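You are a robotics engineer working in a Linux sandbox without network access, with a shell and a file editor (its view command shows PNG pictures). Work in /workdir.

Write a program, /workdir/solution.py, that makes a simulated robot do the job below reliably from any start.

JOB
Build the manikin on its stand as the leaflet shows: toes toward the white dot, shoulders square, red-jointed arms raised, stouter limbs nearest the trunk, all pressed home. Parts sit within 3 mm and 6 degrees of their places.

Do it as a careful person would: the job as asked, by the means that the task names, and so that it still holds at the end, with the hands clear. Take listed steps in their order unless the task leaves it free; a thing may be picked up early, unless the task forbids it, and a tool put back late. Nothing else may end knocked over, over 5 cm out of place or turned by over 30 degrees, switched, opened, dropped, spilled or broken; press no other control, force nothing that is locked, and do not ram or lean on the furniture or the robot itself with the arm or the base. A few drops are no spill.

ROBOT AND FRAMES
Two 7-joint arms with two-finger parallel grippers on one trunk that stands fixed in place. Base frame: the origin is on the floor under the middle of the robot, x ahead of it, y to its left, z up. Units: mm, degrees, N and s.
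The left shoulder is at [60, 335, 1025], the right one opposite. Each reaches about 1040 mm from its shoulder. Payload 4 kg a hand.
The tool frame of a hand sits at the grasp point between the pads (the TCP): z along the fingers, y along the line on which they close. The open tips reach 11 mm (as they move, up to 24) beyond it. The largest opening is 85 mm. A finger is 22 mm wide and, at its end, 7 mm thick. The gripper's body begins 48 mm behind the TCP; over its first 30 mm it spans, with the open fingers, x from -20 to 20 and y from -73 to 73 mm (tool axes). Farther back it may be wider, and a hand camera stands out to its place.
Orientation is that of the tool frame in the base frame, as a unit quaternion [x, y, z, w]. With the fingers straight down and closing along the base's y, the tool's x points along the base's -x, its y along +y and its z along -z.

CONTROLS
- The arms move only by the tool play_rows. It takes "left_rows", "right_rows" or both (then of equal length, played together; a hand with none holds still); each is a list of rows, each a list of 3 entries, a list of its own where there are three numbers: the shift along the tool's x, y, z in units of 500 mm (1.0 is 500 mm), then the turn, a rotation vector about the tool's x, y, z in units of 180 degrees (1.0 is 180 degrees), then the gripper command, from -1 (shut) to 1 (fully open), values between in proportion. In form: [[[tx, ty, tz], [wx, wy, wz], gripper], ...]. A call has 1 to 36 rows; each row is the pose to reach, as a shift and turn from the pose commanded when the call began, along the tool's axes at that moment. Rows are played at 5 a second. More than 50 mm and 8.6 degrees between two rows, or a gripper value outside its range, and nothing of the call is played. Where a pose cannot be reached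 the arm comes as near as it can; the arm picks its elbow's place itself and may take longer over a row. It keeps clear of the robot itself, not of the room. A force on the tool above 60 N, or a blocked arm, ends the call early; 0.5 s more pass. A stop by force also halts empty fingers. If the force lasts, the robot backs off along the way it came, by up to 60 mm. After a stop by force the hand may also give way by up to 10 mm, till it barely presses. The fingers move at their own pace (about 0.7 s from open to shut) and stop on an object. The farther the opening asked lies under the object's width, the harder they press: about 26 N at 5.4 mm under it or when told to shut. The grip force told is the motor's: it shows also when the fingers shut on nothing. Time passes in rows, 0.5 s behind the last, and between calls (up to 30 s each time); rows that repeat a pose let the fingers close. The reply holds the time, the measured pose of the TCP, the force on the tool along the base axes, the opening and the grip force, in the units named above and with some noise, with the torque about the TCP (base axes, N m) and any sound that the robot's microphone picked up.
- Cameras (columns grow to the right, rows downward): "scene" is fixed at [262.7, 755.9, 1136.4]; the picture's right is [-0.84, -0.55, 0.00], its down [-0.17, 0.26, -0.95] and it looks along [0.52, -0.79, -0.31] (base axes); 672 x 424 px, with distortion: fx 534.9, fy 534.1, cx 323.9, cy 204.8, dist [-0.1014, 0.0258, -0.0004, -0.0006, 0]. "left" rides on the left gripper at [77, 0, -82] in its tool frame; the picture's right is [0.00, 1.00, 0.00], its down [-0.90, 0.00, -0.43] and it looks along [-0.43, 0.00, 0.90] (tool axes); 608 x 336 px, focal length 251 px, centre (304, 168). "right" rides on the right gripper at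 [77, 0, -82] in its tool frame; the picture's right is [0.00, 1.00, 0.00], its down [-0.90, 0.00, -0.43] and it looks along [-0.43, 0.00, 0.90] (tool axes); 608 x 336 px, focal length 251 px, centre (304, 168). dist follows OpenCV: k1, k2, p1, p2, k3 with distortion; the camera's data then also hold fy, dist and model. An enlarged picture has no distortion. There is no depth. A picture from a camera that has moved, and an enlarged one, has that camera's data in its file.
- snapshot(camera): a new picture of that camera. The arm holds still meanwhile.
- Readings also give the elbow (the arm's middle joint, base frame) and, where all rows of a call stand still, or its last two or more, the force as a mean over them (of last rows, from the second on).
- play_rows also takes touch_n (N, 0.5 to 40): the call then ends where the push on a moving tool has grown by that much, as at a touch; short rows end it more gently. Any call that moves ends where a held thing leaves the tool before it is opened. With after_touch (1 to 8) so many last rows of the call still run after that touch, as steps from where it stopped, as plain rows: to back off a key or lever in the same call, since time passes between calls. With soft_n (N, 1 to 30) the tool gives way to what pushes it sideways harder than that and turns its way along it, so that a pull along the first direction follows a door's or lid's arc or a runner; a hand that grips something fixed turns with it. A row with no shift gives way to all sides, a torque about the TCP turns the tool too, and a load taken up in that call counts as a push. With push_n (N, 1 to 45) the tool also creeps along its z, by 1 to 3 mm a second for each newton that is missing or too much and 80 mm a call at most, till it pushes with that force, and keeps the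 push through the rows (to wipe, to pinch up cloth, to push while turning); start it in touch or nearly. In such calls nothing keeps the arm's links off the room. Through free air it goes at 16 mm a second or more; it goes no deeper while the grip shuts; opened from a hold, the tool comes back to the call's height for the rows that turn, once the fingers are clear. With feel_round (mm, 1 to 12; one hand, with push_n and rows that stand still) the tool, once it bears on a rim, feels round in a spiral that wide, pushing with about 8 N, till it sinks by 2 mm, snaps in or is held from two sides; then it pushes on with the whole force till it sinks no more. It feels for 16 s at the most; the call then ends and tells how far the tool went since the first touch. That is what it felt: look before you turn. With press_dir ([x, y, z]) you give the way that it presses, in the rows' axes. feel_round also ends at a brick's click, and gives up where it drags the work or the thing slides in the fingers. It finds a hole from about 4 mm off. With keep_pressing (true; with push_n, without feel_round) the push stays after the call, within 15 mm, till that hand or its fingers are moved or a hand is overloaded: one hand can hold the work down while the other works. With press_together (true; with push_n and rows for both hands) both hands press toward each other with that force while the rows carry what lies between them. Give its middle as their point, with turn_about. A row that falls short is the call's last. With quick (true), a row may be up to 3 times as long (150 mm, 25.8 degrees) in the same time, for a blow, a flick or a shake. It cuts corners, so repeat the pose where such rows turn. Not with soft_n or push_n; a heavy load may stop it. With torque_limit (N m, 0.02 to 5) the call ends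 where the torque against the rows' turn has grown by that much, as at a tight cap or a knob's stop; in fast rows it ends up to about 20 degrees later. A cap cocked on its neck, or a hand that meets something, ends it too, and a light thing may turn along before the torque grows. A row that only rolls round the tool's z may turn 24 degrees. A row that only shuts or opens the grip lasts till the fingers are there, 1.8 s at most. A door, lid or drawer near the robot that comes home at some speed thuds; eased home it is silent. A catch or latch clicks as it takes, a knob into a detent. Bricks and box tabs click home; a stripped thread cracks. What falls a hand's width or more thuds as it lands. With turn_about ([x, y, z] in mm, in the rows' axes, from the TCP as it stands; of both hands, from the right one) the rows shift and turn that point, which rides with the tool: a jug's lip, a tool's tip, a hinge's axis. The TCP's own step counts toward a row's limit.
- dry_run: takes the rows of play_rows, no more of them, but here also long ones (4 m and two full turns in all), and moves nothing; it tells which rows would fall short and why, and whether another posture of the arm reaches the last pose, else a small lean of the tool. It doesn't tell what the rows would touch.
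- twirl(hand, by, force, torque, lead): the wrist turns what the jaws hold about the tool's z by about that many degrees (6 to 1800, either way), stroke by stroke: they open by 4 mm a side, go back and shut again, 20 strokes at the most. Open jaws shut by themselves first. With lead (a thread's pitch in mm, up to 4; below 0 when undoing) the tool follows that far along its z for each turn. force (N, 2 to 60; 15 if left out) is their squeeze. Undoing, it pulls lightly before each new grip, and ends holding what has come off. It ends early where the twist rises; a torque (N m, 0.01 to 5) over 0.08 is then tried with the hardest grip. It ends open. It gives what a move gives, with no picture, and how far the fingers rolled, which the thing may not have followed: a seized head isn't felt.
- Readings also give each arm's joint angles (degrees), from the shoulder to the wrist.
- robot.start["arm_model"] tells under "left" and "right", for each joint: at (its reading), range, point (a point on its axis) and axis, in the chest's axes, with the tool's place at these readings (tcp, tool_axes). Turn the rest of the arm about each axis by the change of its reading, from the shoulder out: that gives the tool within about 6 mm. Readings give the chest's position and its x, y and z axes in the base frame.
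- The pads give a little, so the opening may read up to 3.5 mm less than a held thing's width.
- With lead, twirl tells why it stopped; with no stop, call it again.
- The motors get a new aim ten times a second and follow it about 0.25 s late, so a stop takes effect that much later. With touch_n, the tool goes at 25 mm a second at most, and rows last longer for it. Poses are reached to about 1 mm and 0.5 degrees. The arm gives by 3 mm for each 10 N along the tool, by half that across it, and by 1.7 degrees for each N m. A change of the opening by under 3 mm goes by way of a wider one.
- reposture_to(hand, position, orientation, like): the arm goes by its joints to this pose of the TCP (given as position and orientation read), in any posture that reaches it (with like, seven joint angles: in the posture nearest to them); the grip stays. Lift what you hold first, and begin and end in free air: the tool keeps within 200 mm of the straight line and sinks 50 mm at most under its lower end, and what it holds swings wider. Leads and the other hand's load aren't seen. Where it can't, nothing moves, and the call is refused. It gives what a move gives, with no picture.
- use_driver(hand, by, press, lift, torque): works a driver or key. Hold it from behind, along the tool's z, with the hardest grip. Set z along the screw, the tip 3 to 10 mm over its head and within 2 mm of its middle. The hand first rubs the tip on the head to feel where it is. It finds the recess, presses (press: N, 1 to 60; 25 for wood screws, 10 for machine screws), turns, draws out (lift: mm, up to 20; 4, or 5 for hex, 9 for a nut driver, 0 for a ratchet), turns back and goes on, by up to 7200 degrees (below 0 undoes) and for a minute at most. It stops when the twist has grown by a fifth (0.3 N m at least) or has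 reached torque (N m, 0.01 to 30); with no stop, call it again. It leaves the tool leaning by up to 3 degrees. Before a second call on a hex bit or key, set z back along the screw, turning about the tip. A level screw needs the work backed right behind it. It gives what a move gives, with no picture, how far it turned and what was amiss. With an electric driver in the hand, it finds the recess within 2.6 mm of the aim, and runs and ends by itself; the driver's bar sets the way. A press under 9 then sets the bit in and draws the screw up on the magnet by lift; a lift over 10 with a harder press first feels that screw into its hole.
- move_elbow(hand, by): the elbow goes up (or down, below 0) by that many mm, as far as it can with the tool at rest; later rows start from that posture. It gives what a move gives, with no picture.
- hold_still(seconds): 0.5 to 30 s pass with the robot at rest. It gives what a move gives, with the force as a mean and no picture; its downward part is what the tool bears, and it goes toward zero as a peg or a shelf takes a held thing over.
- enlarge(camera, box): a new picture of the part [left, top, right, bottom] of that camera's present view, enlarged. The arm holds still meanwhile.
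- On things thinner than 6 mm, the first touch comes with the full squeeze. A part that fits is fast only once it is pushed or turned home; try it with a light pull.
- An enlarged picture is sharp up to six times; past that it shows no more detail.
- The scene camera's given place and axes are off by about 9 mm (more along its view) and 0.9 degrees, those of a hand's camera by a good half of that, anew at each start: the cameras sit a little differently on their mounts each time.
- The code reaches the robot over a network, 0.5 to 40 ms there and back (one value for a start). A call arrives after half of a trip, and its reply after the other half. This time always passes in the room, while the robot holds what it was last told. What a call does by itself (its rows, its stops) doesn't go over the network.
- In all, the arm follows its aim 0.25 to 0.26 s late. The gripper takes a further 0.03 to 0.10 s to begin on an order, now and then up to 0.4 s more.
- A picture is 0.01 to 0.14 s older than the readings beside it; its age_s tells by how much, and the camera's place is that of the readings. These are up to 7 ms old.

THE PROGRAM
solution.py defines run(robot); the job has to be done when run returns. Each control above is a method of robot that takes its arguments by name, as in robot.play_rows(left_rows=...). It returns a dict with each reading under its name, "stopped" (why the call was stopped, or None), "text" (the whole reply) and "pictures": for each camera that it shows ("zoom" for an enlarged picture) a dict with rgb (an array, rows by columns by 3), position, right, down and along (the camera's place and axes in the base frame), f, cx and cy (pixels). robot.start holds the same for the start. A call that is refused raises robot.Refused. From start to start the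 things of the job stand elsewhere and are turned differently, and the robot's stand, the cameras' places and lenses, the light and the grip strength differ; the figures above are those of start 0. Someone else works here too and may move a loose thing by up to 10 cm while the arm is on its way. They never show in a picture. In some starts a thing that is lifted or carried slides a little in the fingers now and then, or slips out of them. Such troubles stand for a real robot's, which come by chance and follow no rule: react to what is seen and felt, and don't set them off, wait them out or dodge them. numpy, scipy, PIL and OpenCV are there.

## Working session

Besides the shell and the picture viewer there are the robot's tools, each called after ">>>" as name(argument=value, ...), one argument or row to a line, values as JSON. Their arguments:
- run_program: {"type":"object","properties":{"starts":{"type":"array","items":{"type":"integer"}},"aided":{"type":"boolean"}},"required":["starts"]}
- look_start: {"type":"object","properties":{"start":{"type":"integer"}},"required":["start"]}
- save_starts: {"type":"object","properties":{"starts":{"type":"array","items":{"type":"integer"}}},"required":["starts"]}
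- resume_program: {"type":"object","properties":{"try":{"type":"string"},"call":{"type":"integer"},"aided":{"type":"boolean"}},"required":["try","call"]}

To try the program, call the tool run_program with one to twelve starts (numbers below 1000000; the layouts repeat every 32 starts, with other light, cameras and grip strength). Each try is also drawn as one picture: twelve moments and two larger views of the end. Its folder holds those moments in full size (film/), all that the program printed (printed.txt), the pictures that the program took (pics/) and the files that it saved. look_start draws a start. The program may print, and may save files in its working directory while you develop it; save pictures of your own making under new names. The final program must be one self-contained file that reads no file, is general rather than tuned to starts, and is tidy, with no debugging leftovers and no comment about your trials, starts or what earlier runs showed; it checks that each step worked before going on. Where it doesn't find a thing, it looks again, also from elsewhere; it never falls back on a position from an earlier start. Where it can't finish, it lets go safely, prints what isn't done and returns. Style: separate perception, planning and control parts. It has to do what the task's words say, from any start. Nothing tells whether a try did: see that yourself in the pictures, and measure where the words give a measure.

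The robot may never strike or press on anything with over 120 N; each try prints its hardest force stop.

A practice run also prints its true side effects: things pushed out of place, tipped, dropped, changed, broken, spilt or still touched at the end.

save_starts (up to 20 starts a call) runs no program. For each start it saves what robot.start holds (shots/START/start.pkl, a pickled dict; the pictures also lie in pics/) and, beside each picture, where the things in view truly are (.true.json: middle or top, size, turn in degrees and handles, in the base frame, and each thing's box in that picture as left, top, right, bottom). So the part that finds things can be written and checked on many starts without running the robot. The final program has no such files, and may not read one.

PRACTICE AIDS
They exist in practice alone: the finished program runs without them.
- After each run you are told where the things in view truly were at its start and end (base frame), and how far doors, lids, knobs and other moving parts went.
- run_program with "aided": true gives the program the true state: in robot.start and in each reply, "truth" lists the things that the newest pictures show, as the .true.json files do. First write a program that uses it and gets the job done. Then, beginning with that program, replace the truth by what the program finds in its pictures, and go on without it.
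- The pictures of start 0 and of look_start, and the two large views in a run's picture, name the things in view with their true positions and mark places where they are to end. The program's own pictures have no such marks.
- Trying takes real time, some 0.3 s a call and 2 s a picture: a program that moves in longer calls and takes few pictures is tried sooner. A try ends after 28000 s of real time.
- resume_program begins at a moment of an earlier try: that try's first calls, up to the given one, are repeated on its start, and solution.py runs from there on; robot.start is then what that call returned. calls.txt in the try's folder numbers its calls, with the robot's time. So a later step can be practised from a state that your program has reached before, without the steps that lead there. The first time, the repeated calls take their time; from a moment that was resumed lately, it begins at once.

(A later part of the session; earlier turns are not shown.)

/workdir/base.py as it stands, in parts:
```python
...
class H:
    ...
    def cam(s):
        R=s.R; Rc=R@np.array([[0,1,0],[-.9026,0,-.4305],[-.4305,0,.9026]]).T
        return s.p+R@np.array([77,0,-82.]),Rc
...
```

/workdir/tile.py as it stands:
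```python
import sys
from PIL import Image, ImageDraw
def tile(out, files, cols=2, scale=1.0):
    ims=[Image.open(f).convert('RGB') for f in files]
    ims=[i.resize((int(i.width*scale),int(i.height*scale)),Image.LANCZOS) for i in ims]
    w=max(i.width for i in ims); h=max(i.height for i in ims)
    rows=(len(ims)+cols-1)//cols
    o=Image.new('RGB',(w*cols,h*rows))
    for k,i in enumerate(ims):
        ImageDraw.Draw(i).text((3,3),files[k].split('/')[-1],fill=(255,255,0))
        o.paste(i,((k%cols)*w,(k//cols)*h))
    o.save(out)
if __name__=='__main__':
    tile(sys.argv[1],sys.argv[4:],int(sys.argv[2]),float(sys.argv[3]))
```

View /workdir/v/a.png

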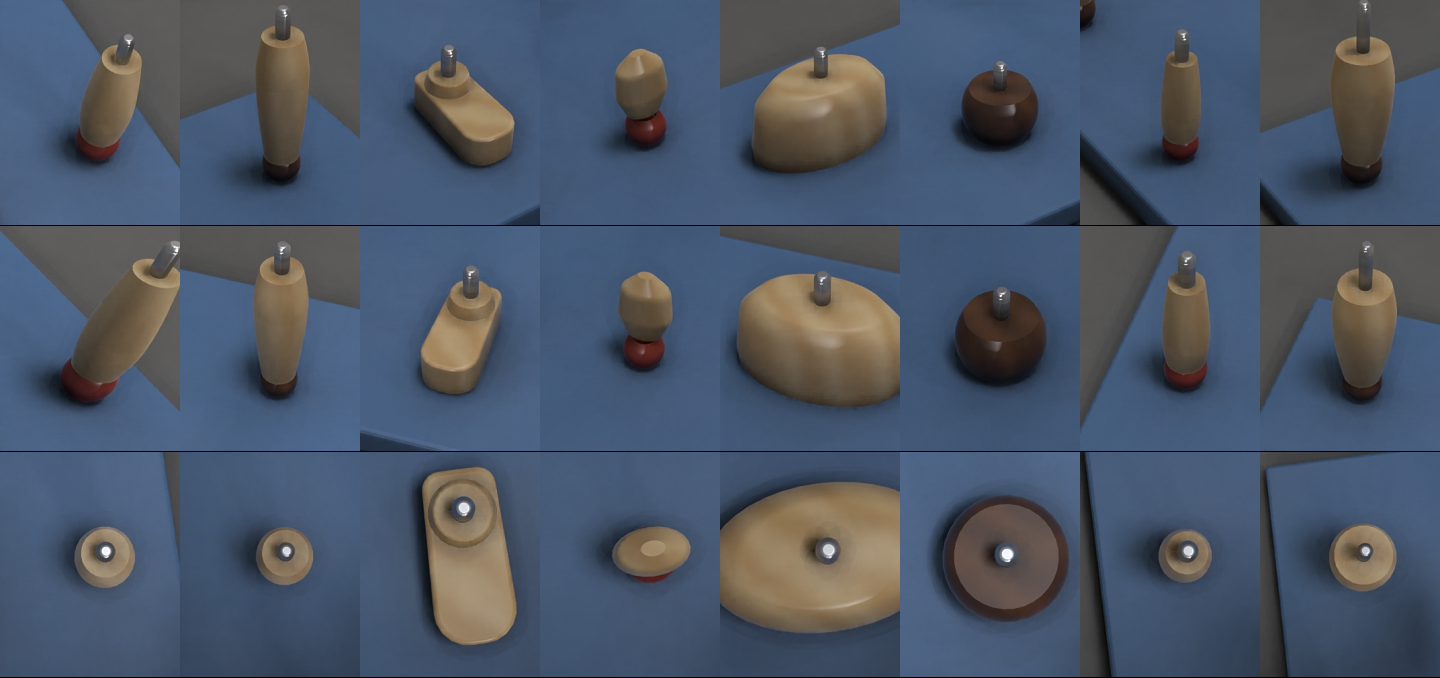

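View /workdir/v/b.png

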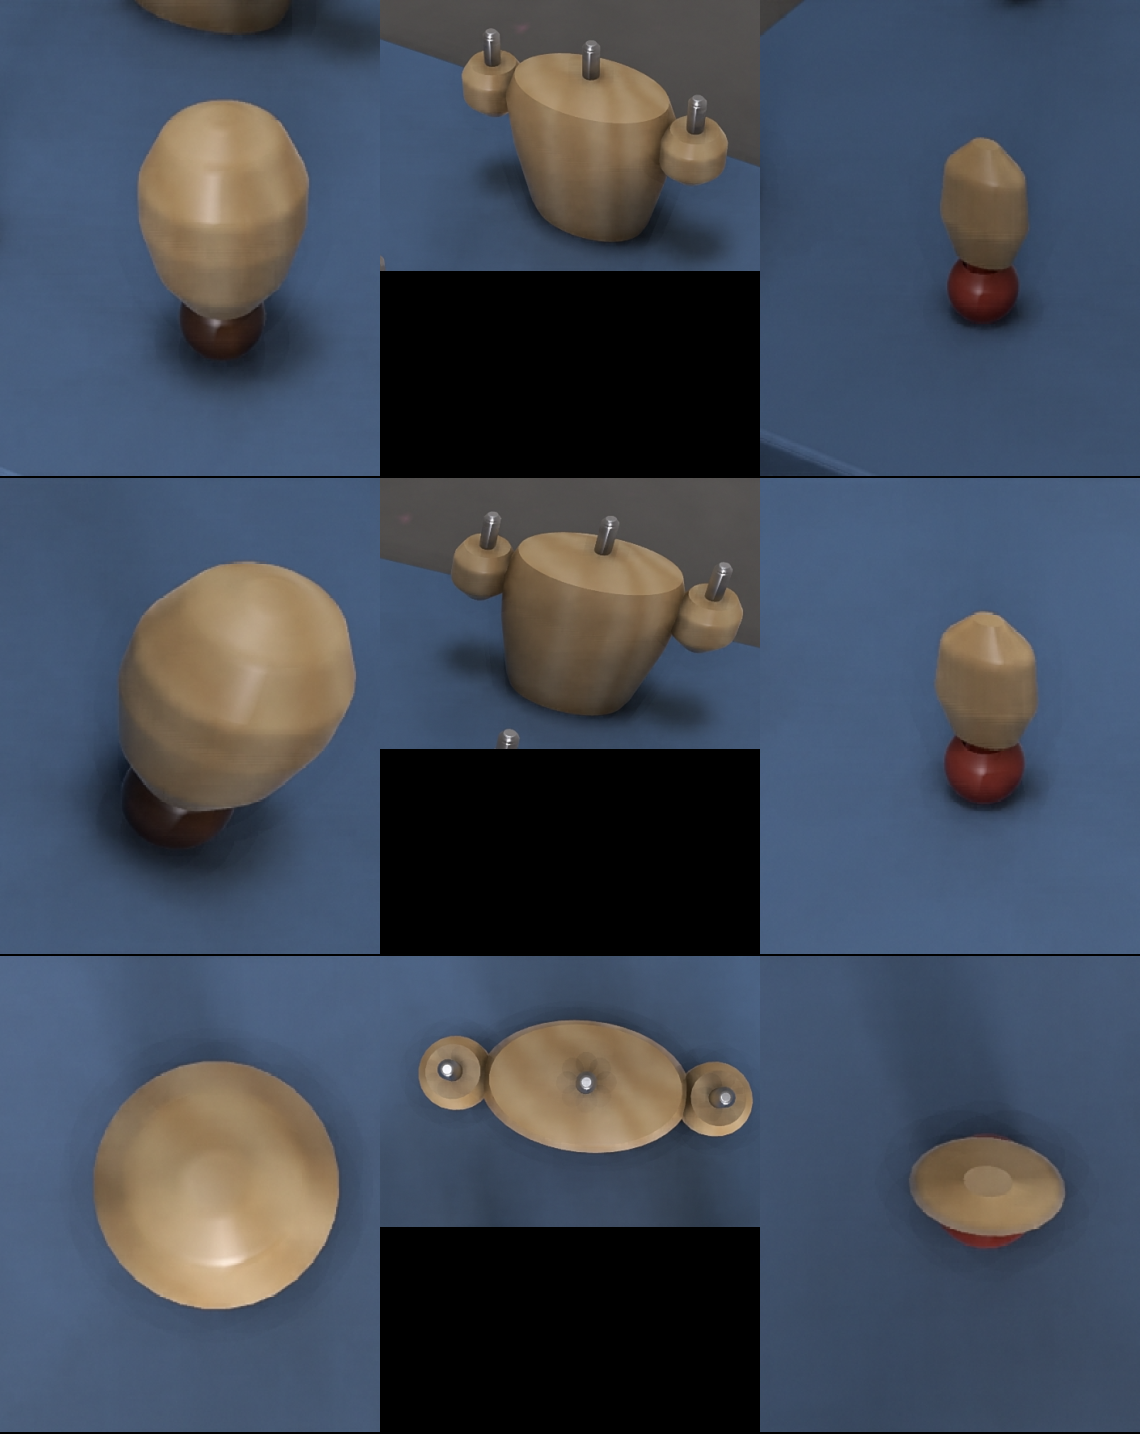

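```bash
cd /workdir; cat > cal1.py <<'EOF'
import pickle,numpy as np,cv2,sys
from scipy.optimize import least_squares
from scipy.spatial.transform import Rotation as Rot
from scipy import ndimage as ni
np.set_printoptions(precision=2,suppress=True,linewidth=170)
log=pickle.load(open('runs/007_start0/log.pkl','rb'))
V=[l for l in log if l['tag']=='stand' and l['hand']!='scene']
M=Rot.from_euler('xyz',[-25.5,0,90],degrees=True).as_matrix()
obs=[]
for k,l in enumerate(V):
    p=dict(l['pic']); im=p['rgb'].astype(float); Rc=np.array([p['right'],p['down'],p['along']]).T
    b=im[...,2]
    q=Rc.T@(np.array([728.3,-17.5,758.5])-p['position']); uv=np.array([p['cx'],p['cy']])+p['f']*q[:2]/q[2]
    Y,X=np.mgrid[:336,:608]; near=np.hypot(X-uv[0],Y-uv[1])<p['f']*16/q[2]
    g_=cv2.GaussianBlur(b,(0,0),4)*near; m=((b>0.78*g_.max())&near).astype(np.uint8)
    n,lab,stt,cen=cv2.connectedComponentsWithStats(m)
    i=1+np.argmax(stt[1:,4])
    c=max(cv2.findContours((lab==i).astype(np.uint8),cv2.RETR_EXTERNAL,cv2.CHAIN_APPROX_NONE)[0],key=len)[:,0].astype(float)
    d=c-cen[i]; d/=np.linalg.norm(d,axis=1)[:,None]
    t=np.arange(-4,4.01,.25); S=c[:,None]+t[None,:,None]*d[:,None]
    pr=ni.map_coordinates(b,[S[...,1],S[...,0]],order=1,mode='nearest'); g=np.maximum(-np.gradient(pr,axis=1),0)**2
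    c=c+((g*t).sum(1)/g.sum(1))[:,None]*d
    alt=l['p']+Rc@M.T@np.array([77,0,-82.])
    if 'v' in sys.argv: print(k,p['position']-alt,len(c))
    if 'tcp' in sys.argv: p['position']=alt
    obs.append((int(l['hand']=='right'),p,Rc,c[np.linspace(0,len(c)-1,24).astype(int)]))
def res(x,ret=False):
    out=[]
    for h,p,Rc,c in obs:
        t=x[4+6*h:7+6*h]; w=x[7+6*h:10+6*h]
        R=Rc@Rot.from_rotvec(w,degrees=True).as_matrix(); o=p['position']+Rc@t+h*x[16:19]
        d=np.c_[(c[:,0]+.5-p['cx'])/p['f'],(c[:,1]+.5-p['cy'])/p['f'],np.ones(len(c))]@R.T
        P=o+d*((x[2]-o[2])/d[:,2])[:,None]
        e=P[:,:2]-x[:2]; r=np.linalg.norm(e,axis=1)
        out.append(r-x[3])
        if ret: print(h,np.linalg.lstsq(np.c_[e/r[:,None],np.ones(len(r))],r-x[3],rcond=None)[0],end='\n' if len(out)%5==0 else ' ')
    return np.concatenate(out+[x[4:]/np.r_[np.tile([5,5,5,.5,.5,.5],2),1,1,1]*.3])
x=np.r_[730,-15,759,6,np.zeros(15)]
s=least_squares(res,x); print(s.x,s.cost); res(s.x,True)
EOF
python3 cal1.py v; python3 cal1.py tcp
```

```text
0 [-0.35 -0.29 -0.59] 110
1 [ 0.31 -0.69 -0.16] 110
2 [-0.25 -0.51 -0.29] 108
3 [-0.31  0.08 -0.4 ] 110
4 [ 0.09 -0.37 -0.11] 109
5 [ 0.05 -0.42 -0.35] 108
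6 [ 0.01 -0.64 -0.33] 106
7 [-0.09 -0.31 -0.54] 120
8 [ 0.31 -0.44 -0.28] 102
9 [-0.18 -0.3  -0.41] 111
10 [-0.25  0.83 -1.19] 103
11 [-0.51  0.65 -0.93] 99
12 [-0.28  1.05 -0.8 ] 97
13 [-0.4   0.69 -1.23] 108
14 [-0.73  0.85 -1.12] 96
15 [-0.71  0.9  -0.9 ] 105
16 [-0.48  0.76 -0.83] 101
17 [-0.57  0.74 -1.23] 110
18 [-0.44  0.76 -1.21] 98
19 [-0.42  0.6  -1.  ] 105
[728.27 -17.71 758.69   6.01  -3.07   3.68   7.33   0.04   0.08  -0.11  -2.25   0.26  -1.63  -0.22  -0.21  -0.49   0.24  -1.18   0.65] 3.3748799471873547
0 [-0.17  0.01 -0.01] 0 [ 0.13  0.23 -0.03] 0 [ 0.   -0.01 -0.03] 0 [-0.19  0.14 -0.01] 0 [-0.    0.02 -0.  ]
0 [ 0.09 -0.03 -0.03] 0 [-0.04 -0.02 -0.03] 0 [ 0.05 -0.1   0.  ] 0 [ 0.05 -0.11 -0.03] 0 [ 0.11 -0.13 -0.02]
1 [ 0.24 -0.04  0.01] 1 [ 0.08 -0.03  0.05] 1 [0.03 0.03 0.03] 1 [-0.06 -0.05 -0.02] 1 [-0.22  0.16  0.04]
1 [-0.19  0.    0.  ] 1 [ 0.07 -0.02  0.02] 1 [-0.02 -0.06  0.01] 1 [-0.03 -0.04  0.02] 1 [0.09 0.04 0.01]
[728.66 -17.38 758.45   6.02  -3.58   3.81   7.5    0.12   0.18  -0.2   -1.98  -0.    -1.52  -0.24  -0.23  -0.45  -0.12   0.01  -0.6 ] 3.9041208045245157
0 [ 0.   -0.02  0.  ] 0 [-0.08  0.48 -0.03] 0 [ 0.16 -0.2  -0.03] 0 [ 0.14 -0.01  0.  ] 0 [-0.06 -0.03 -0.  ]
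0 [-0.04 -0.11 -0.03] 0 [ 0.04 -0.03 -0.03] 0 [-0.16 -0.03  0.01] 0 [-0.1  -0.04 -0.02] 0 [ 0.12  0.02 -0.01]
1 [ 0.04 -0.06  0.01] 1 [0.12 0.11 0.04] 1 [-0.17 -0.15  0.01] 1 [-0.13 -0.1  -0.03] 1 [-0.02  0.01  0.04]
1 [ 0.05  0.06 -0.01] 1 [ 0. -0.  0.] 1 [0.07 0.03 0.01] 1 [0.04 0.   0.01] 1 [-0.01  0.11  0.  ]
```

```bash
cd /workdir; python3 - <<'EOF'
import pickle,numpy as np,cv2
T=[]
for s in range(20):
    st=pickle.load(open(f'shots/{s}/start.pkl','rb'))
    T.append(cv2.resize(st['pictures']['scene']['rgb'],(336,212),interpolation=cv2.INTER_AREA))
cv2.imwrite('v/a.png',np.vstack([np.hstack(T[i:i+4]) for i in range(0,20,4)])[...,::-1])
T=[]
for s in range(20):
    st=pickle.load(open(f'shots/{s}/start.pkl','rb'))
    T.append(cv2.resize(st['pictures']['left' if s%2 else 'right']['rgb'],(336,186),interpolation=cv2.INTER_AREA))
cv2.imwrite('v/b.png',np.vstack([np.hstack(T[i:i+4]) for i in range(0,20,4)])[...,::-1])
EOF
```

```text
(no output)
```

View /workdir/v/a.png

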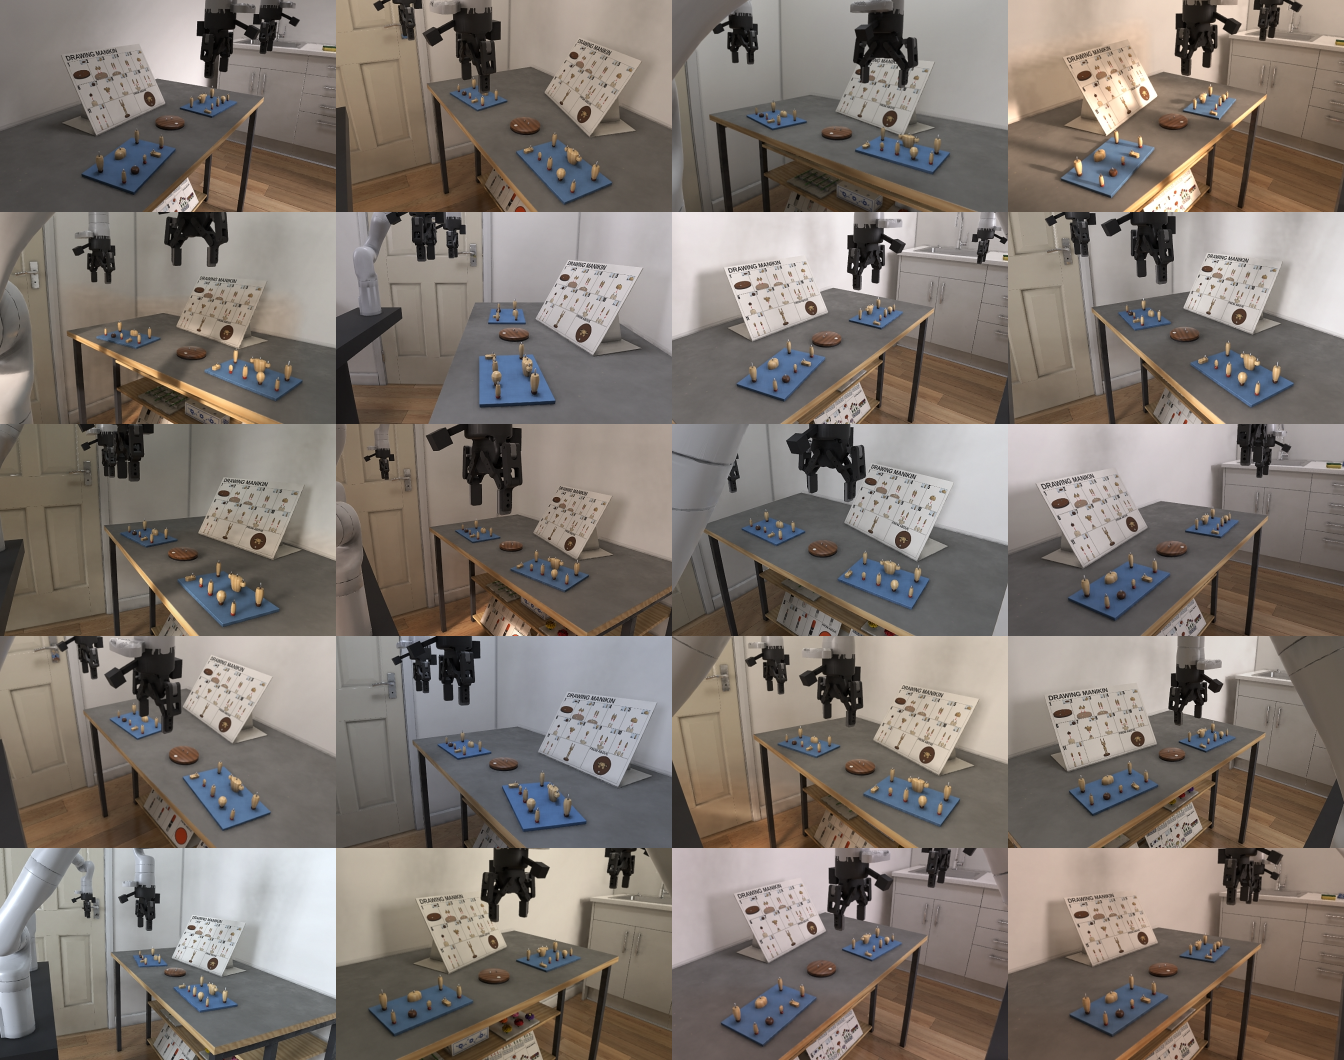

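View /workdir/v/b.png

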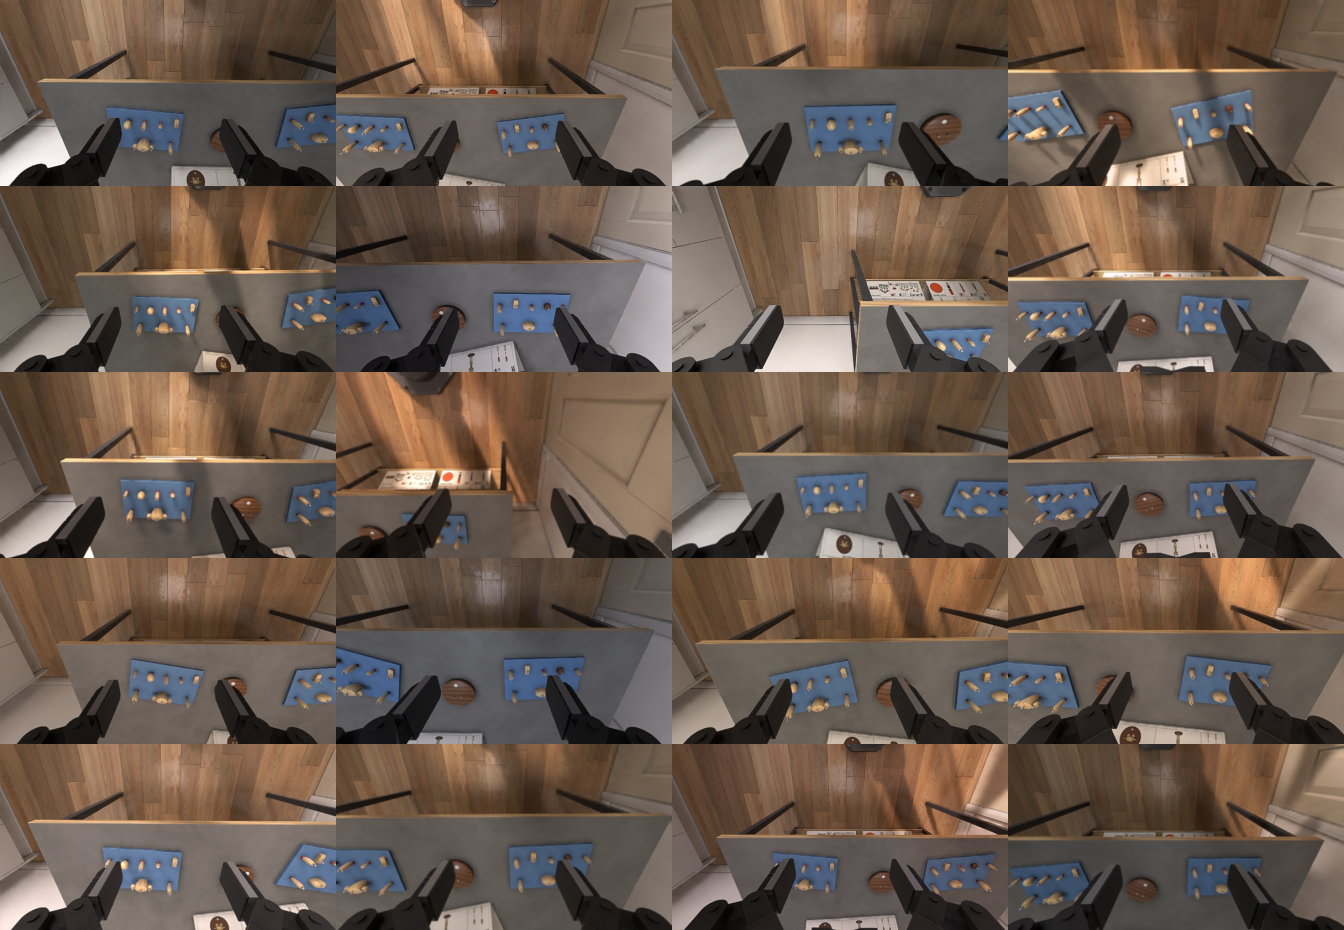

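```bash
cd /workdir; cat > geo.py <<'EOF'
import numpy as np, cv2
from scipy.spatial import ConvexHull
from scipy.spatial.transform import Rotation as Rot
def lathe(profile, ratio=1.0, at=(0,0), n=48):
    a=np.arange(n)*2*np.pi/n
    return np.concatenate([np.c_[at[0]+r*np.cos(a),at[1]+r*ratio*np.sin(a),np.full(n,z)] for z,r in profile])
def ball(r,zc,top=None):
    top=zc+r*.9 if top is None else top
    return [(z,np.sqrt(r*r-(z-zc)**2)) for z in np.linspace(0,top,8)]
def pin(z,L,at=(0,0),r=2.0,rt=1.1,ch=1.6):
    return lathe([(z,r),(z+L-ch,r),(z+L,rt)],at=at,n=24)
class Cam:
    def __init__(s,p,t=(0,0,0),w=(0,0,0),off=(0,0,0)):
        Rc=np.array([p['right'],p['down'],p['along']]).T
        s.R=Rc@Rot.from_rotvec(w,degrees=True).as_matrix(); s.o=p['position']+Rc@np.array(t)+off
        s.f=p['f']; s.c=np.array([p['cx'],p['cy']])-.5; s.rgb=p['rgb']
        im=cv2.GaussianBlur(s.rgb.astype(np.float32),(0,0),.8)
        s.warm=(im[...,0]-im[...,2])/(im[...,0]+im[...,2]+12); s.im=im
    def project(s,P):
        q=(P-s.o)@s.R; return s.c+s.f*q[...,:2]/q[...,2:]
def outline(pieces,R,t,cam,step=4):
    hs=[]
    for P in pieces:
        uv=cam.project(P@R.T+t); idx=cv2.convexHull(uv.astype(np.float32),returnPoints=False)[:,0]; hs.append((uv,idx))
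    out=[]
    for k,(uv,idx) in enumerate(hs):
        idx2=np.r_[idx,idx[0]]; e=np.diff(uv[idx2],axis=0); L=np.linalg.norm(e,axis=1); cs=np.r_[0,np.cumsum(L)]
        s=np.arange(step/2,cs[-1],step); j=np.searchsorted(cs,s)-1; a=(s-cs[j])/L[j]
        n=np.c_[e[j,1],-e[j,0]]/L[j,None]; p=uv[idx2[j]]+a[:,None]*e[j]
        n*=np.sign(((p-uv.mean(0))*n).sum(1))[:,None]
        keep=np.array([all(cv2.pointPolygonTest(u2[i2].astype(np.float32),tuple(map(float,q)),True)<-2 for m,(u2,i2) in enumerate(hs) if m!=k) for q in p])
        out+=[(k,idx2[j[i]],idx2[j[i]+1],a[i],*n[i]) for i in np.nonzero(keep)[0]]
    return np.array(out)
def edges(cam,p,n,L):
    t=np.arange(-L,L+.01,.5); S=(p[:,None]+t[None,:,None]*n[:,None]).astype(np.float32)
    w=cv2.remap(cam.warm,S[...,0],S[...,1],cv2.INTER_LINEAR,borderMode=cv2.BORDER_REPLICATE)
    c=cv2.remap(cam.im,S[...,0],S[...,1],cv2.INTER_LINEAR,borderMode=cv2.BORDER_REPLICATE)
    g=-np.gradient(w,axis=1); i=g.argmax(1)
    G=np.linalg.norm(np.gradient(c,axis=1),axis=2)**3*(np.abs(t[None]-t[i][:,None])<=2)
    d=(G*t).sum(1)/(G.sum(1)+1e-9)
    ok=(g.max(1)>.012)&(p>3).all(1)&(p<np.array(cam.rgb.shape[1::-1])-4).all(1)
    return d,ok
EOF
cat > fitmodel.py <<'EOF'
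import pickle,sys
from geo import *
from scipy.optimize import least_squares
np.set_printoptions(precision=2,suppress=True,linewidth=170)
log=pickle.load(open('runs/007_start0/log.pkl','rb'))
CAL={'left':((-3.07,3.68,7.33),(.04,.08,-.11),(0,0,0)),'right':((-2.25,.26,-1.63),(-.22,-.21,-.49),(.24,-1.18,.65)),'scene':((0,0,0),(0,0,0),(0,0,0))}
def limb(H,PL,zs,r0,b0):
    return (lambda x:[lathe(ball(x[0],x[1])),lathe(list(zip([x[2]]+zs+[x[3]],x[4:]))),pin(x[3],PL)]),b0+[8,H]+r0
def footo(x):
    wh,wt,yh,yt,rh,rt,h,bv=x[:8]; P=[]
    for z,d in ((0,0),(h-bv,0),(h,bv)):
        for sx in(1,-1):
            for (w,y,r,sy) in((wh,yh,rh,1),(wt,yt,rt,-1)):
                for a in np.linspace(0,np.pi/2,7): P.append([sx*(w-r+(r-d)*np.cos(a)),y-sy*r+sy*(r-d)*np.sin(a),z])
    return [np.array(P),lathe([(h,x[8]),(x[10],x[9])]),pin(x[10],7)]
M={'shin':limb(45,7,[16,24,30,36,41],[4.8,5.8,6.6,7,6.6,5.9,5],[5.5,4]),
'thigh':limb(48,13,[17,25,32,38,43],[5.8,7.6,9,9.8,10,9.3,8],[6.5,4.5]),
'upper arm':limb(38,7,[14,20,26,32],[5,6.3,7,6.7,5.9,4.8],[6,4]),
'forearm':limb(32,7,[13,18,23,28],[4.4,5.3,5.5,5.2,4.6,4],[5.2,3.5]),
'hand':(lambda x:[lathe(ball(x[0],x[1])),lathe(list(zip(x[3:7],x[7:11])),x[2])],[5,4,.62,9,15,23,27,4.5,6.5,5.8,2]),
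'head':(lambda x:[lathe(ball(x[0],x[1])),lathe(list(zip(x[2:8],x[8:14])))],[6,4,9,15,20,25,33,36,5,9,10.8,11.5,8,3]),
'waist ball':(lambda x:[lathe(ball(x[0],x[1],x[2])),pin(x[2],7)],[11.5,7.5,15]),
'hip block':(lambda x:[lathe(list(zip([0,6,12,17,20,x[1]],x[2:])),x[0]),pin(x[1],7)],[.63,23,20,20.5,20,19,17.5,15]),
'chest':(lambda x:[lathe(list(zip([0,10,20,28,34,x[1]],x[2:8])),x[0]),pin(x[1],7)]+[q for s in(1,-1) for q in(lathe(list(zip(x[9:13],x[13:17])),at=(s*x[8],0)),pin(x[12],7,at=(s*x[8],0)))],[.64,40,14,17,19.5,21,21,19.5,27,24,27,32,35,4.5,7,7,4.8]),
'foot':(footo,[6,6.5,7,-23,2.5,5,10,.8,5.4,5,14])}
for name in sys.argv[1:] or M:
    fn,x0=M[name]; x0=np.array(x0,float)
    V=[l for l in log if l['tag']==name]
    inst=sorted({tuple(l['P']) for l in V}); cams=[Cam(l['pic'],*CAL[l['hand']]) for l in V]
    ii=[inst.index(tuple(l['P'])) for l in V]
    pose=np.array([[p[0]+(8 if name=='foot' else 0),p[1],749,-82 if p[1]>0 else -95] for p in inst],float)
    nx=len(x0); X0=np.r_[x0,pose.ravel(),np.zeros(2*len(V))]; X=X0.copy()
    sig=np.r_[np.where(x0<1,.05,1.0),np.tile([2,2,.3,2],len(inst)),np.concatenate([[30,30] if l['hand']=='scene' else [.5,.5] for l in V])]
    def unpack(X,v):
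        p=X[nx+4*ii[v]:][:4]; sh=X[nx+4*len(inst)+2*v:][:2]
        return Rot.from_euler('z',p[3],degrees=True).as_matrix(),p[:3]+cams[v].R[:,:2]@sh
    for v,c in enumerate(cams):  # coarse shift
        R,t=unpack(X,v); m=np.zeros(c.warm.shape,np.float32)
        for P in fn(x0):
            if len(P)!=72: cv2.fillConvexPoly(m,cv2.convexHull(c.project(P@R.T+t).astype(np.int32)),1)
        k=m-cv2.GaussianBlur(m,(0,0),6); r=90 if V[v]['hand']=='scene' else 20
        sc=cv2.matchTemplate(np.pad(np.clip(c.warm,0,.25),r),k,cv2.TM_CCORR); a,b=np.unravel_index(sc.argmax(),sc.shape)
        X[nx+4*len(inst)+2*v:][:2]=np.array([b-r,a-r])*np.linalg.norm(t-c.o)/c.f
    for it,L in enumerate((10,8,6,4,4,3)):
        pcs=fn(X[:nx]); base=np.r_[0,np.cumsum([len(p) for p in pcs])]; obs=[]
        for v,c in enumerate(cams):
            R,t=unpack(X,v); o=outline(pcs,R,t,c); k=o[:,0].astype(int)
            i0=base[k]+o[:,1].astype(int); i1=base[k]+o[:,2].astype(int); A=np.concatenate(pcs)
            p=c.project((A[i0]*(1-o[:,3:4])+A[i1]*o[:,3:4])@R.T+t); d,ok=edges(c,p,o[:,4:6],L)
            obs.append((i0[ok],i1[ok],o[ok,3:4],o[ok,4:6],(p+d[:,None]*o[:,4:6])[ok]))
        def res(X):
            A=np.concatenate(fn(X[:nx])); out=[]
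            for v,(i0,i1,a,n,e) in enumerate(obs):
                R,t=unpack(X,v); out.append(((cams[v].project((A[i0]*(1-a)+A[i1]*a)@R.T+t)-e)*n).sum(1))
            return np.r_[np.concatenate(out),(X-X0)/sig*1.0]
        s=least_squares(res,X,loss='soft_l1',f_scale=.7,max_nfev=8); X=s.x
    print(name,X[:nx],X[nx:nx+4*len(inst)],'med',np.median(abs(s.fun)).round(2))
    T=[]
    for v,c in enumerate(cams[:]):
        if ii[v]: continue
        R,t=unpack(X,v); im=c.rgb.copy()
        for P in fn(X[:nx]): cv2.polylines(im,[cv2.convexHull((c.project(P@R.T+t)*16).astype(np.int32))],True,(0,255,0),1,cv2.LINE_AA,4)
        u=int(np.clip(c.project(t+[0,0,15])[0],170,430)); T.append(im[:336,u-170:u+170] if len(im)==336 else im[43:379,u-170:u+170])
    cv2.imwrite(f'v/m_{name}.png',np.hstack(T)[...,::-1])
EOF
time python3 fitmodel.py; python3 tile.py v/a.png 2 0.6 v/m_*.png
```

```text
shin [ 5.4   4.21  8.51 44.15  5.08  6.04  6.82  7.13  7.08  6.19  5.48] [ 756.3   173.78  748.79  -82.17  777.64 -224.76  749.13  -95.49] med 0.19
thigh [ 6.77  5.34  7.98 46.23  5.9   7.78  9.09  9.68  9.64  8.75  7.94] [ 732.49  352.07  748.69  -81.85  761.4  -404.09  749.28  -95.28] med 0.21
upper arm [ 6.24  4.81  7.91 37.5   5.54  6.82  7.17  6.74  6.    5.01] [ 678.34  153.23  748.67  -82.72  689.49 -307.59  749.24  -94.84] med 0.24
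forearm [ 5.29  3.64  8.26 31.72  5.11  5.66  5.57  5.12  4.61  3.64] [ 651.78  351.44  749.09  -82.14  681.24 -406.9   749.53  -94.75] med 0.21
hand [ 5.08  3.77  0.63  9.29 15.21 23.04 26.97  4.52  6.73  5.91  2.14] [ 665.11  252.36  748.82  -82.31  694.6  -257.52  749.09  -95.2 ] med 0.17
head [ 5.98  4.36  8.53 12.92 21.08 27.16 33.68 36.36  5.72  9.09 11.47 11.43  8.13  3.37] [ 685.95 -357.12  748.94  -94.72] med 0.18
waist ball [11.28  7.72 15.54] [658.28 302.08 748.82 -81.84] med 0.39
hip block [ 0.6  21.13 21.62 21.93 21.16 20.   16.98 15.84] [745.49 263.17 748.26 -82.21] med 0.2
chest [ 0.62 36.24 14.82 18.11 20.38 21.28 21.19 19.07 26.68 22.05 25.24 31.24 34.16  4.12  7.47  7.56  5.6 ] [ 771.7  -314.17  747.45  -95.15] med 0.26
foot [  6.6    7.29   7.98 -22.99   3.36   6.02   9.13   0.82   6.85   4.3   13.54] [ 672.11  203.07  749.01  -82.41  699.46 -207.73  749.3   -95.11] med 0.18/workdir/geo.py:9: RuntimeWarning: invalid value encountered in sqrt
  return [(z,np.sqrt(r*r-(z-zc)**2)) for z in np.linspace(0,top,8)]

real	0m8.450s
user	0m15.372s
sys	0m0.168s
```

View /workdir/v/a.png

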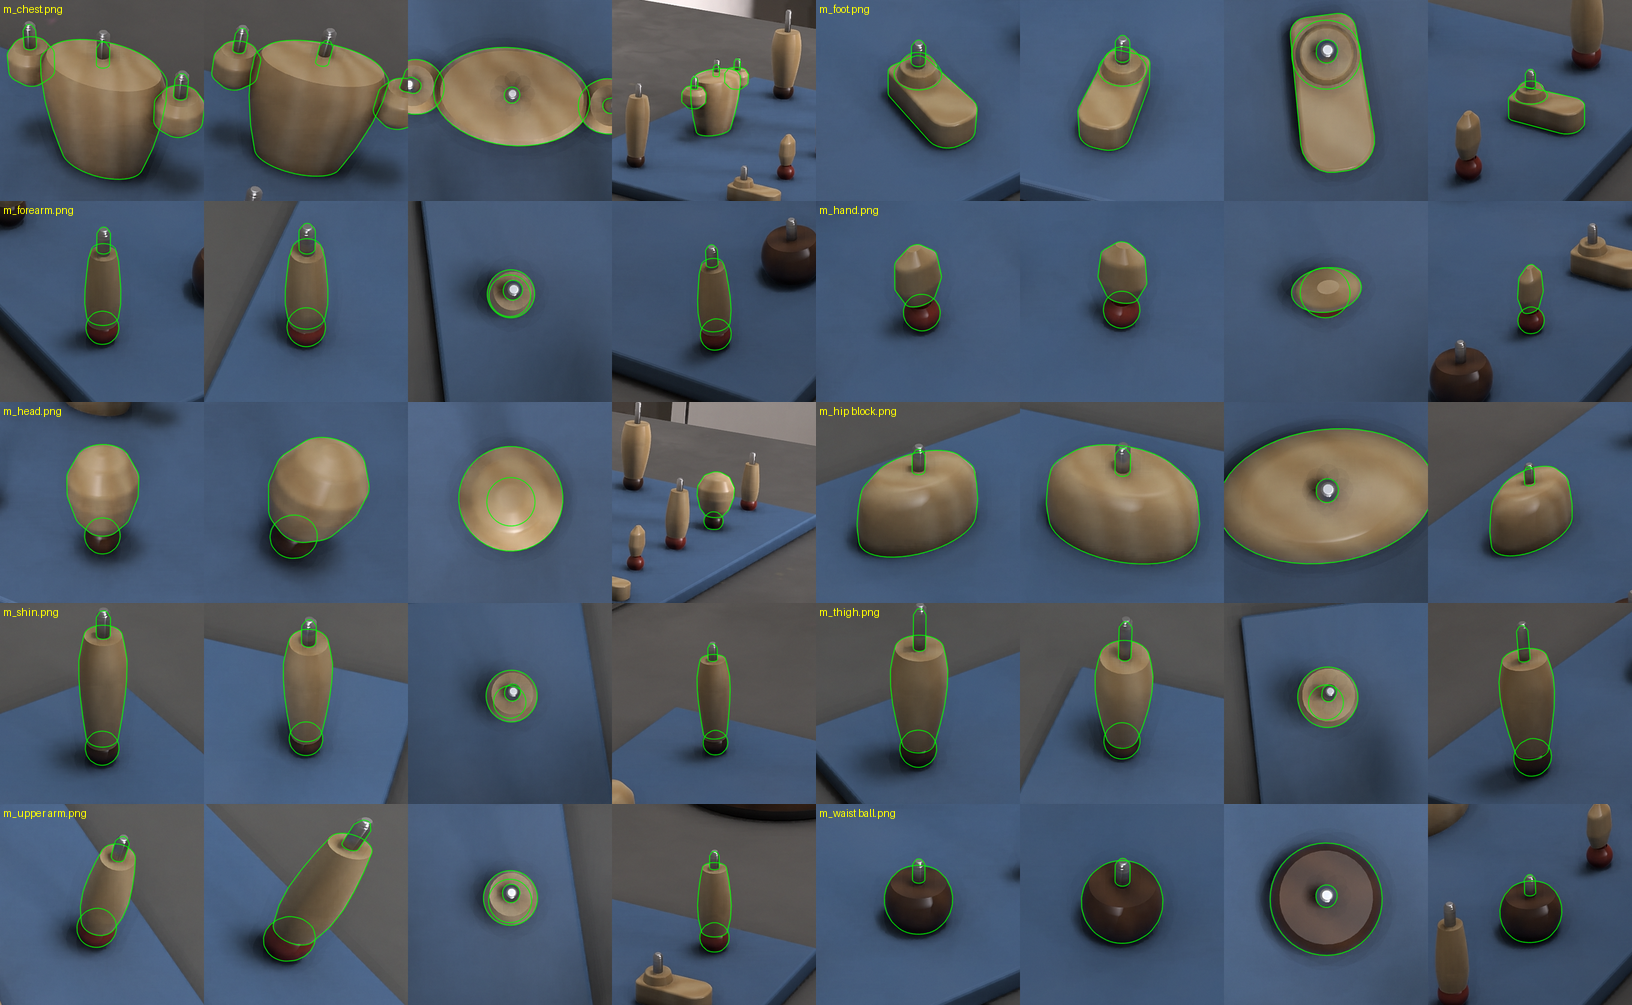

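```bash
cd /workdir; cat > rect.py <<'EOF'
import pickle,sys
from geo import *
log=pickle.load(open('runs/007_start0/log.pkl','rb'))
CAL={'left':((-3.07,3.68,7.33),(.04,.08,-.11),(0,0,0)),'right':((-2.25,.26,-1.63),(-.22,-.21,-.49),(.24,-1.18,.65))}
T=[]
for name,P,w,yaw in [('shin',[756.3,173.78],12,None),('thigh',[732.49,352.07],12,None),('forearm',[651.78,351.44],9,None),('upper arm',[678.34,153.23],9,None),('waist ball',[658.28,302.08],13,None),('foot',[672.1,203.07],12,None),('hip block',[745,262.6],24,-82),('chest',[769.6,-314.3],37,-95)]:
    l=[l for l in log if l['tag']==name and l['hand']!='scene' and np.hypot(*(np.array(l['P'][:2])-P))<15][0]
    c=Cam(l['pic'],*CAL[l['hand']]); P=np.r_[P,749]; d=P-c.o; e=np.array([d[1],-d[0],0]); e/=np.linalg.norm(e)
    if yaw: e=np.array([np.cos(np.radians(yaw)),np.sin(np.radians(yaw)),0])
    s=10; a=np.arange(-w,w,1/s); z=np.arange(64,-8,-1/s)
    uv=c.project(P+a[None,:,None]*e+z[:,None,None]*[0,0,1]).astype(np.float32)
    im=cv2.remap(c.rgb,uv[...,0],uv[...,1],cv2.INTER_CUBIC); im=np.clip(im*1.3,0,255).astype(np.uint8)
    for zz in range(0,64,2):
        y=int((64-zz)*s); cv2.line(im,(w*s-(14 if zz%10==0 else 4),y),(w*s+(14 if zz%10==0 else 4),y),(0,255,0),1)
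        if name=='chest':
            for x in(-27,27): cv2.line(im,((w+x)*s-(14 if zz%10==0 else 4),y),((w+x)*s+(14 if zz%10==0 else 4),y),(0,255,0),1)
    T.append(im)
cv2.imwrite('v/a.png',np.hstack(T[:6])[...,::-1]); cv2.imwrite('v/b.png',np.hstack(T[6:])[100:,:,::-1])
EOF
python3 rect.py
```

```text
(no output)
```

View /workdir/v/a.png

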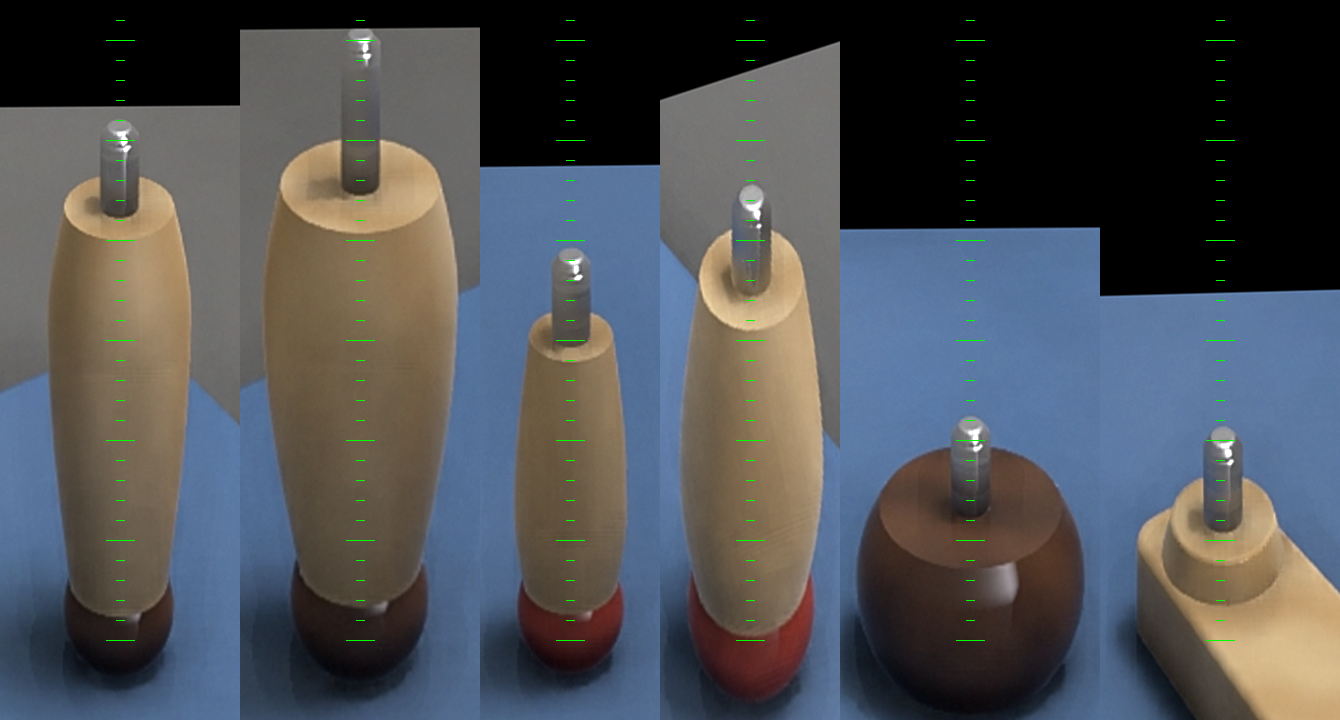

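View /workdir/v/b.png

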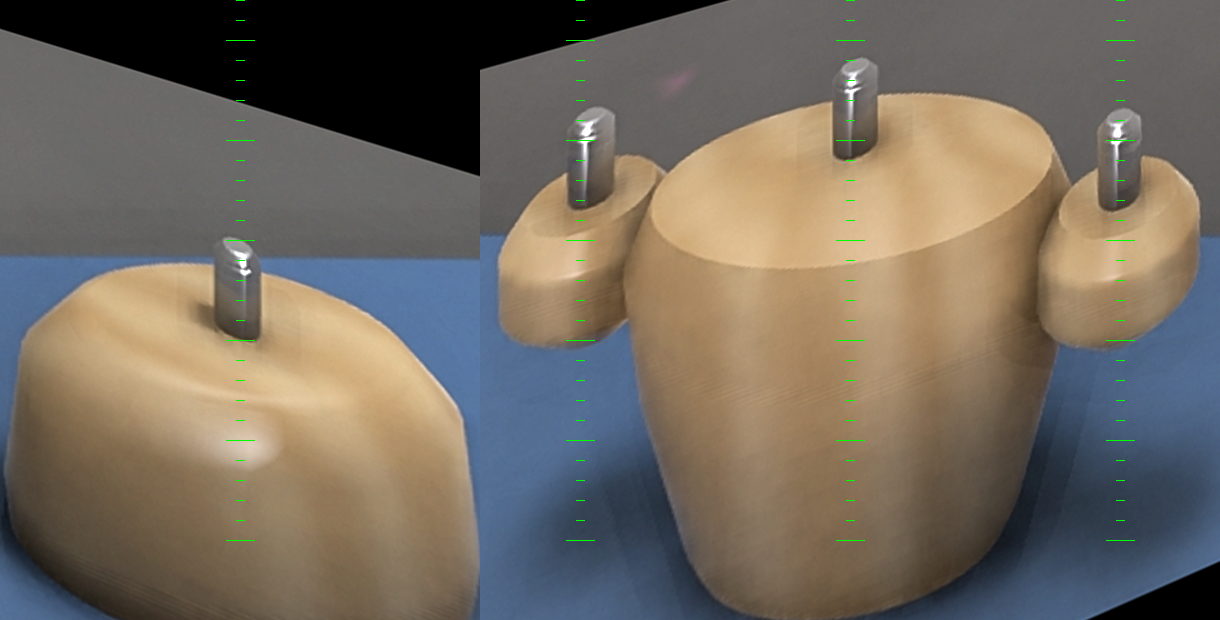

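```bash
cd /workdir; python3 - <<'EOF'
s=open('fitmodel.py').read()
a=s.index("def limb"); b=s.index("def footo"); 
s=s[:a]+'''def limb(H,PL,zs,r0,b0):
    return (lambda x:[lathe(ball(x[0],x[1])),lathe(list(zip(zs+[H],x[2:]))),pin(H,PL)]),b0+r0
'''+s[b:]
s=s.replace("lathe([(h,x[8]),(x[10],x[9])]),pin(x[10],7)","lathe([(h,5.9),(13,5.2)]),pin(13,8)")
a=s.index("M={"); b=s.index("for name in")
s=s[:a]+'''M={'shin':limb(44,8,[7,16,24,31,38],[4.9,6,6.8,7.1,6.7,5.5],[5.5,4.2]),
'thigh':limb(46,15,[8,17,25,33,40],[5.9,7.8,9,9.7,9.2,8],[6.8,5.2]),
'upper arm':limb(37,8,[8,14,20,26,32],[5.5,6.8,7.1,6.7,6,5.2],[6.2,4.8]),
'forearm':limb(31,8,[7,13,19,25],[4.9,5.6,5.5,5,4.2],[5.3,3.7]),
'hand':(lambda x:[lathe(ball(x[0],x[1])),lathe(list(zip(x[3:7],x[7:11])),x[2])],[5,3.8,.62,9,15,23,27,4.5,6.7,5.9,2.1]),
'head':(lambda x:[lathe(ball(x[0],x[1])),lathe(list(zip(x[2:8],x[8:14])))],[6,4.4,8.5,13,21,27,33.5,36.2,5.7,9,11.5,11.4,8,3.3]),
'waist ball':(lambda x:[lathe(ball(x[0],x[1],14)),pin(14,8)],[11.3,7]),
'hip block':(lambda x:[lathe(list(zip([0,6,12,17,20,22],x[1:])),x[0]),pin(22,8)],[.6,21.3,21.7,21,20,17.5,14]),
'chest':(lambda x:[lathe(list(zip([0,10,20,28,34,39],x[1:7])),x[0]),pin(39,8)]+[q for s in(1,-1) for q in(lathe(list(zip(list(x[8:11])+[34],x[11:15])),at=(s*x[7],0)),pin(34,8,at=(s*x[7],0)))],[.63,14.5,17.5,20,21,21,19.5,26.5,22,25,31,4.2,7.4,7.4,5.2]),
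'foot':(footo,[6.6,7.2,8,-23,3.3,6,9,.8])}
'''+s[b:]
s=s.replace("p[1],749,","p[1],748.7,").replace("(10,8,6,4,4,3)","(12,12,10,8,6,4,4,3)").replace("np.tile([2,2,.3,2]","np.tile([1,1,.05,2]").replace("else [.5,.5]","else [.1,.1]")
s=s.replace("        X[nx+4*len(inst)+2*v:][:2]=","        if r>50: X[nx+4*len(inst)+2*v:][:2]=")
open('fitmodel.py','w').write(s)
EOF
python3 fitmodel.py; python3 tile.py v/a.png 1 0.9 v/m_chest.png v/m_hip*.png v/m_foot.png
```

```text
shin [5.42 4.1  4.91 6.07 6.83 7.25 6.83 5.53] [ 756.25  173.85  748.69  -76.54  778.02 -224.69  748.79  -95.36] med 0.22
thigh [6.8  5.14 5.95 7.85 9.14 9.79 9.45 8.03] [ 732.39  352.16  748.71  -84.07  762.11 -403.96  749.04  -94.69] med 0.25
upper arm [6.25 4.43 5.67 6.89 7.18 6.73 5.95 5.14] [ 678.25  153.17  748.68  -82.58  690.12 -307.39  748.72  -93.82] med 0.23
forearm [5.3  3.86 4.89 5.67 5.54 4.96 4.16] [ 651.7   351.49  748.71  -81.77  681.5  -406.93  748.9   -94.63] med 0.2
hand [ 5.09  3.75  0.63  9.22 15.23 23.06 26.99  4.49  6.74  5.91  2.14] [ 664.97  252.31  748.7   -82.3   694.91 -257.44  748.7   -95.13] med 0.17
head [ 5.97  4.63  8.57 13.18 21.38 27.45 33.97 36.5   5.61  9.07 11.47 11.43  8.13  3.59] [ 685.89 -357.16  748.71  -94.78] med 0.16
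waist ball [11.33  7.19] [658.46 302.03 748.7  -82.25] med 0.3
hip block [ 0.6  21.57 21.86 21.09 19.92 17.04 14.05] [744.67 263.11 748.7  -82.23] med 0.23
chest [ 0.62 14.94 18.05 20.32 21.19 21.04 12.08 26.52 20.83 24.86 30.89  2.89  7.4   7.51  5.37] [ 770.16 -314.44  748.71  -95.15] med 0.32
foot [  6.61   7.29   8.21 -22.79   3.39   6.01   9.23   0.81] [ 672.02  202.94  748.7   -82.38  699.57 -207.53  748.8   -95.11] med 0.22/workdir/geo.py:9: RuntimeWarning: invalid value encountered in sqrt
  return [(z,np.sqrt(r*r-(z-zc)**2)) for z in np.linspace(0,top,8)]
```

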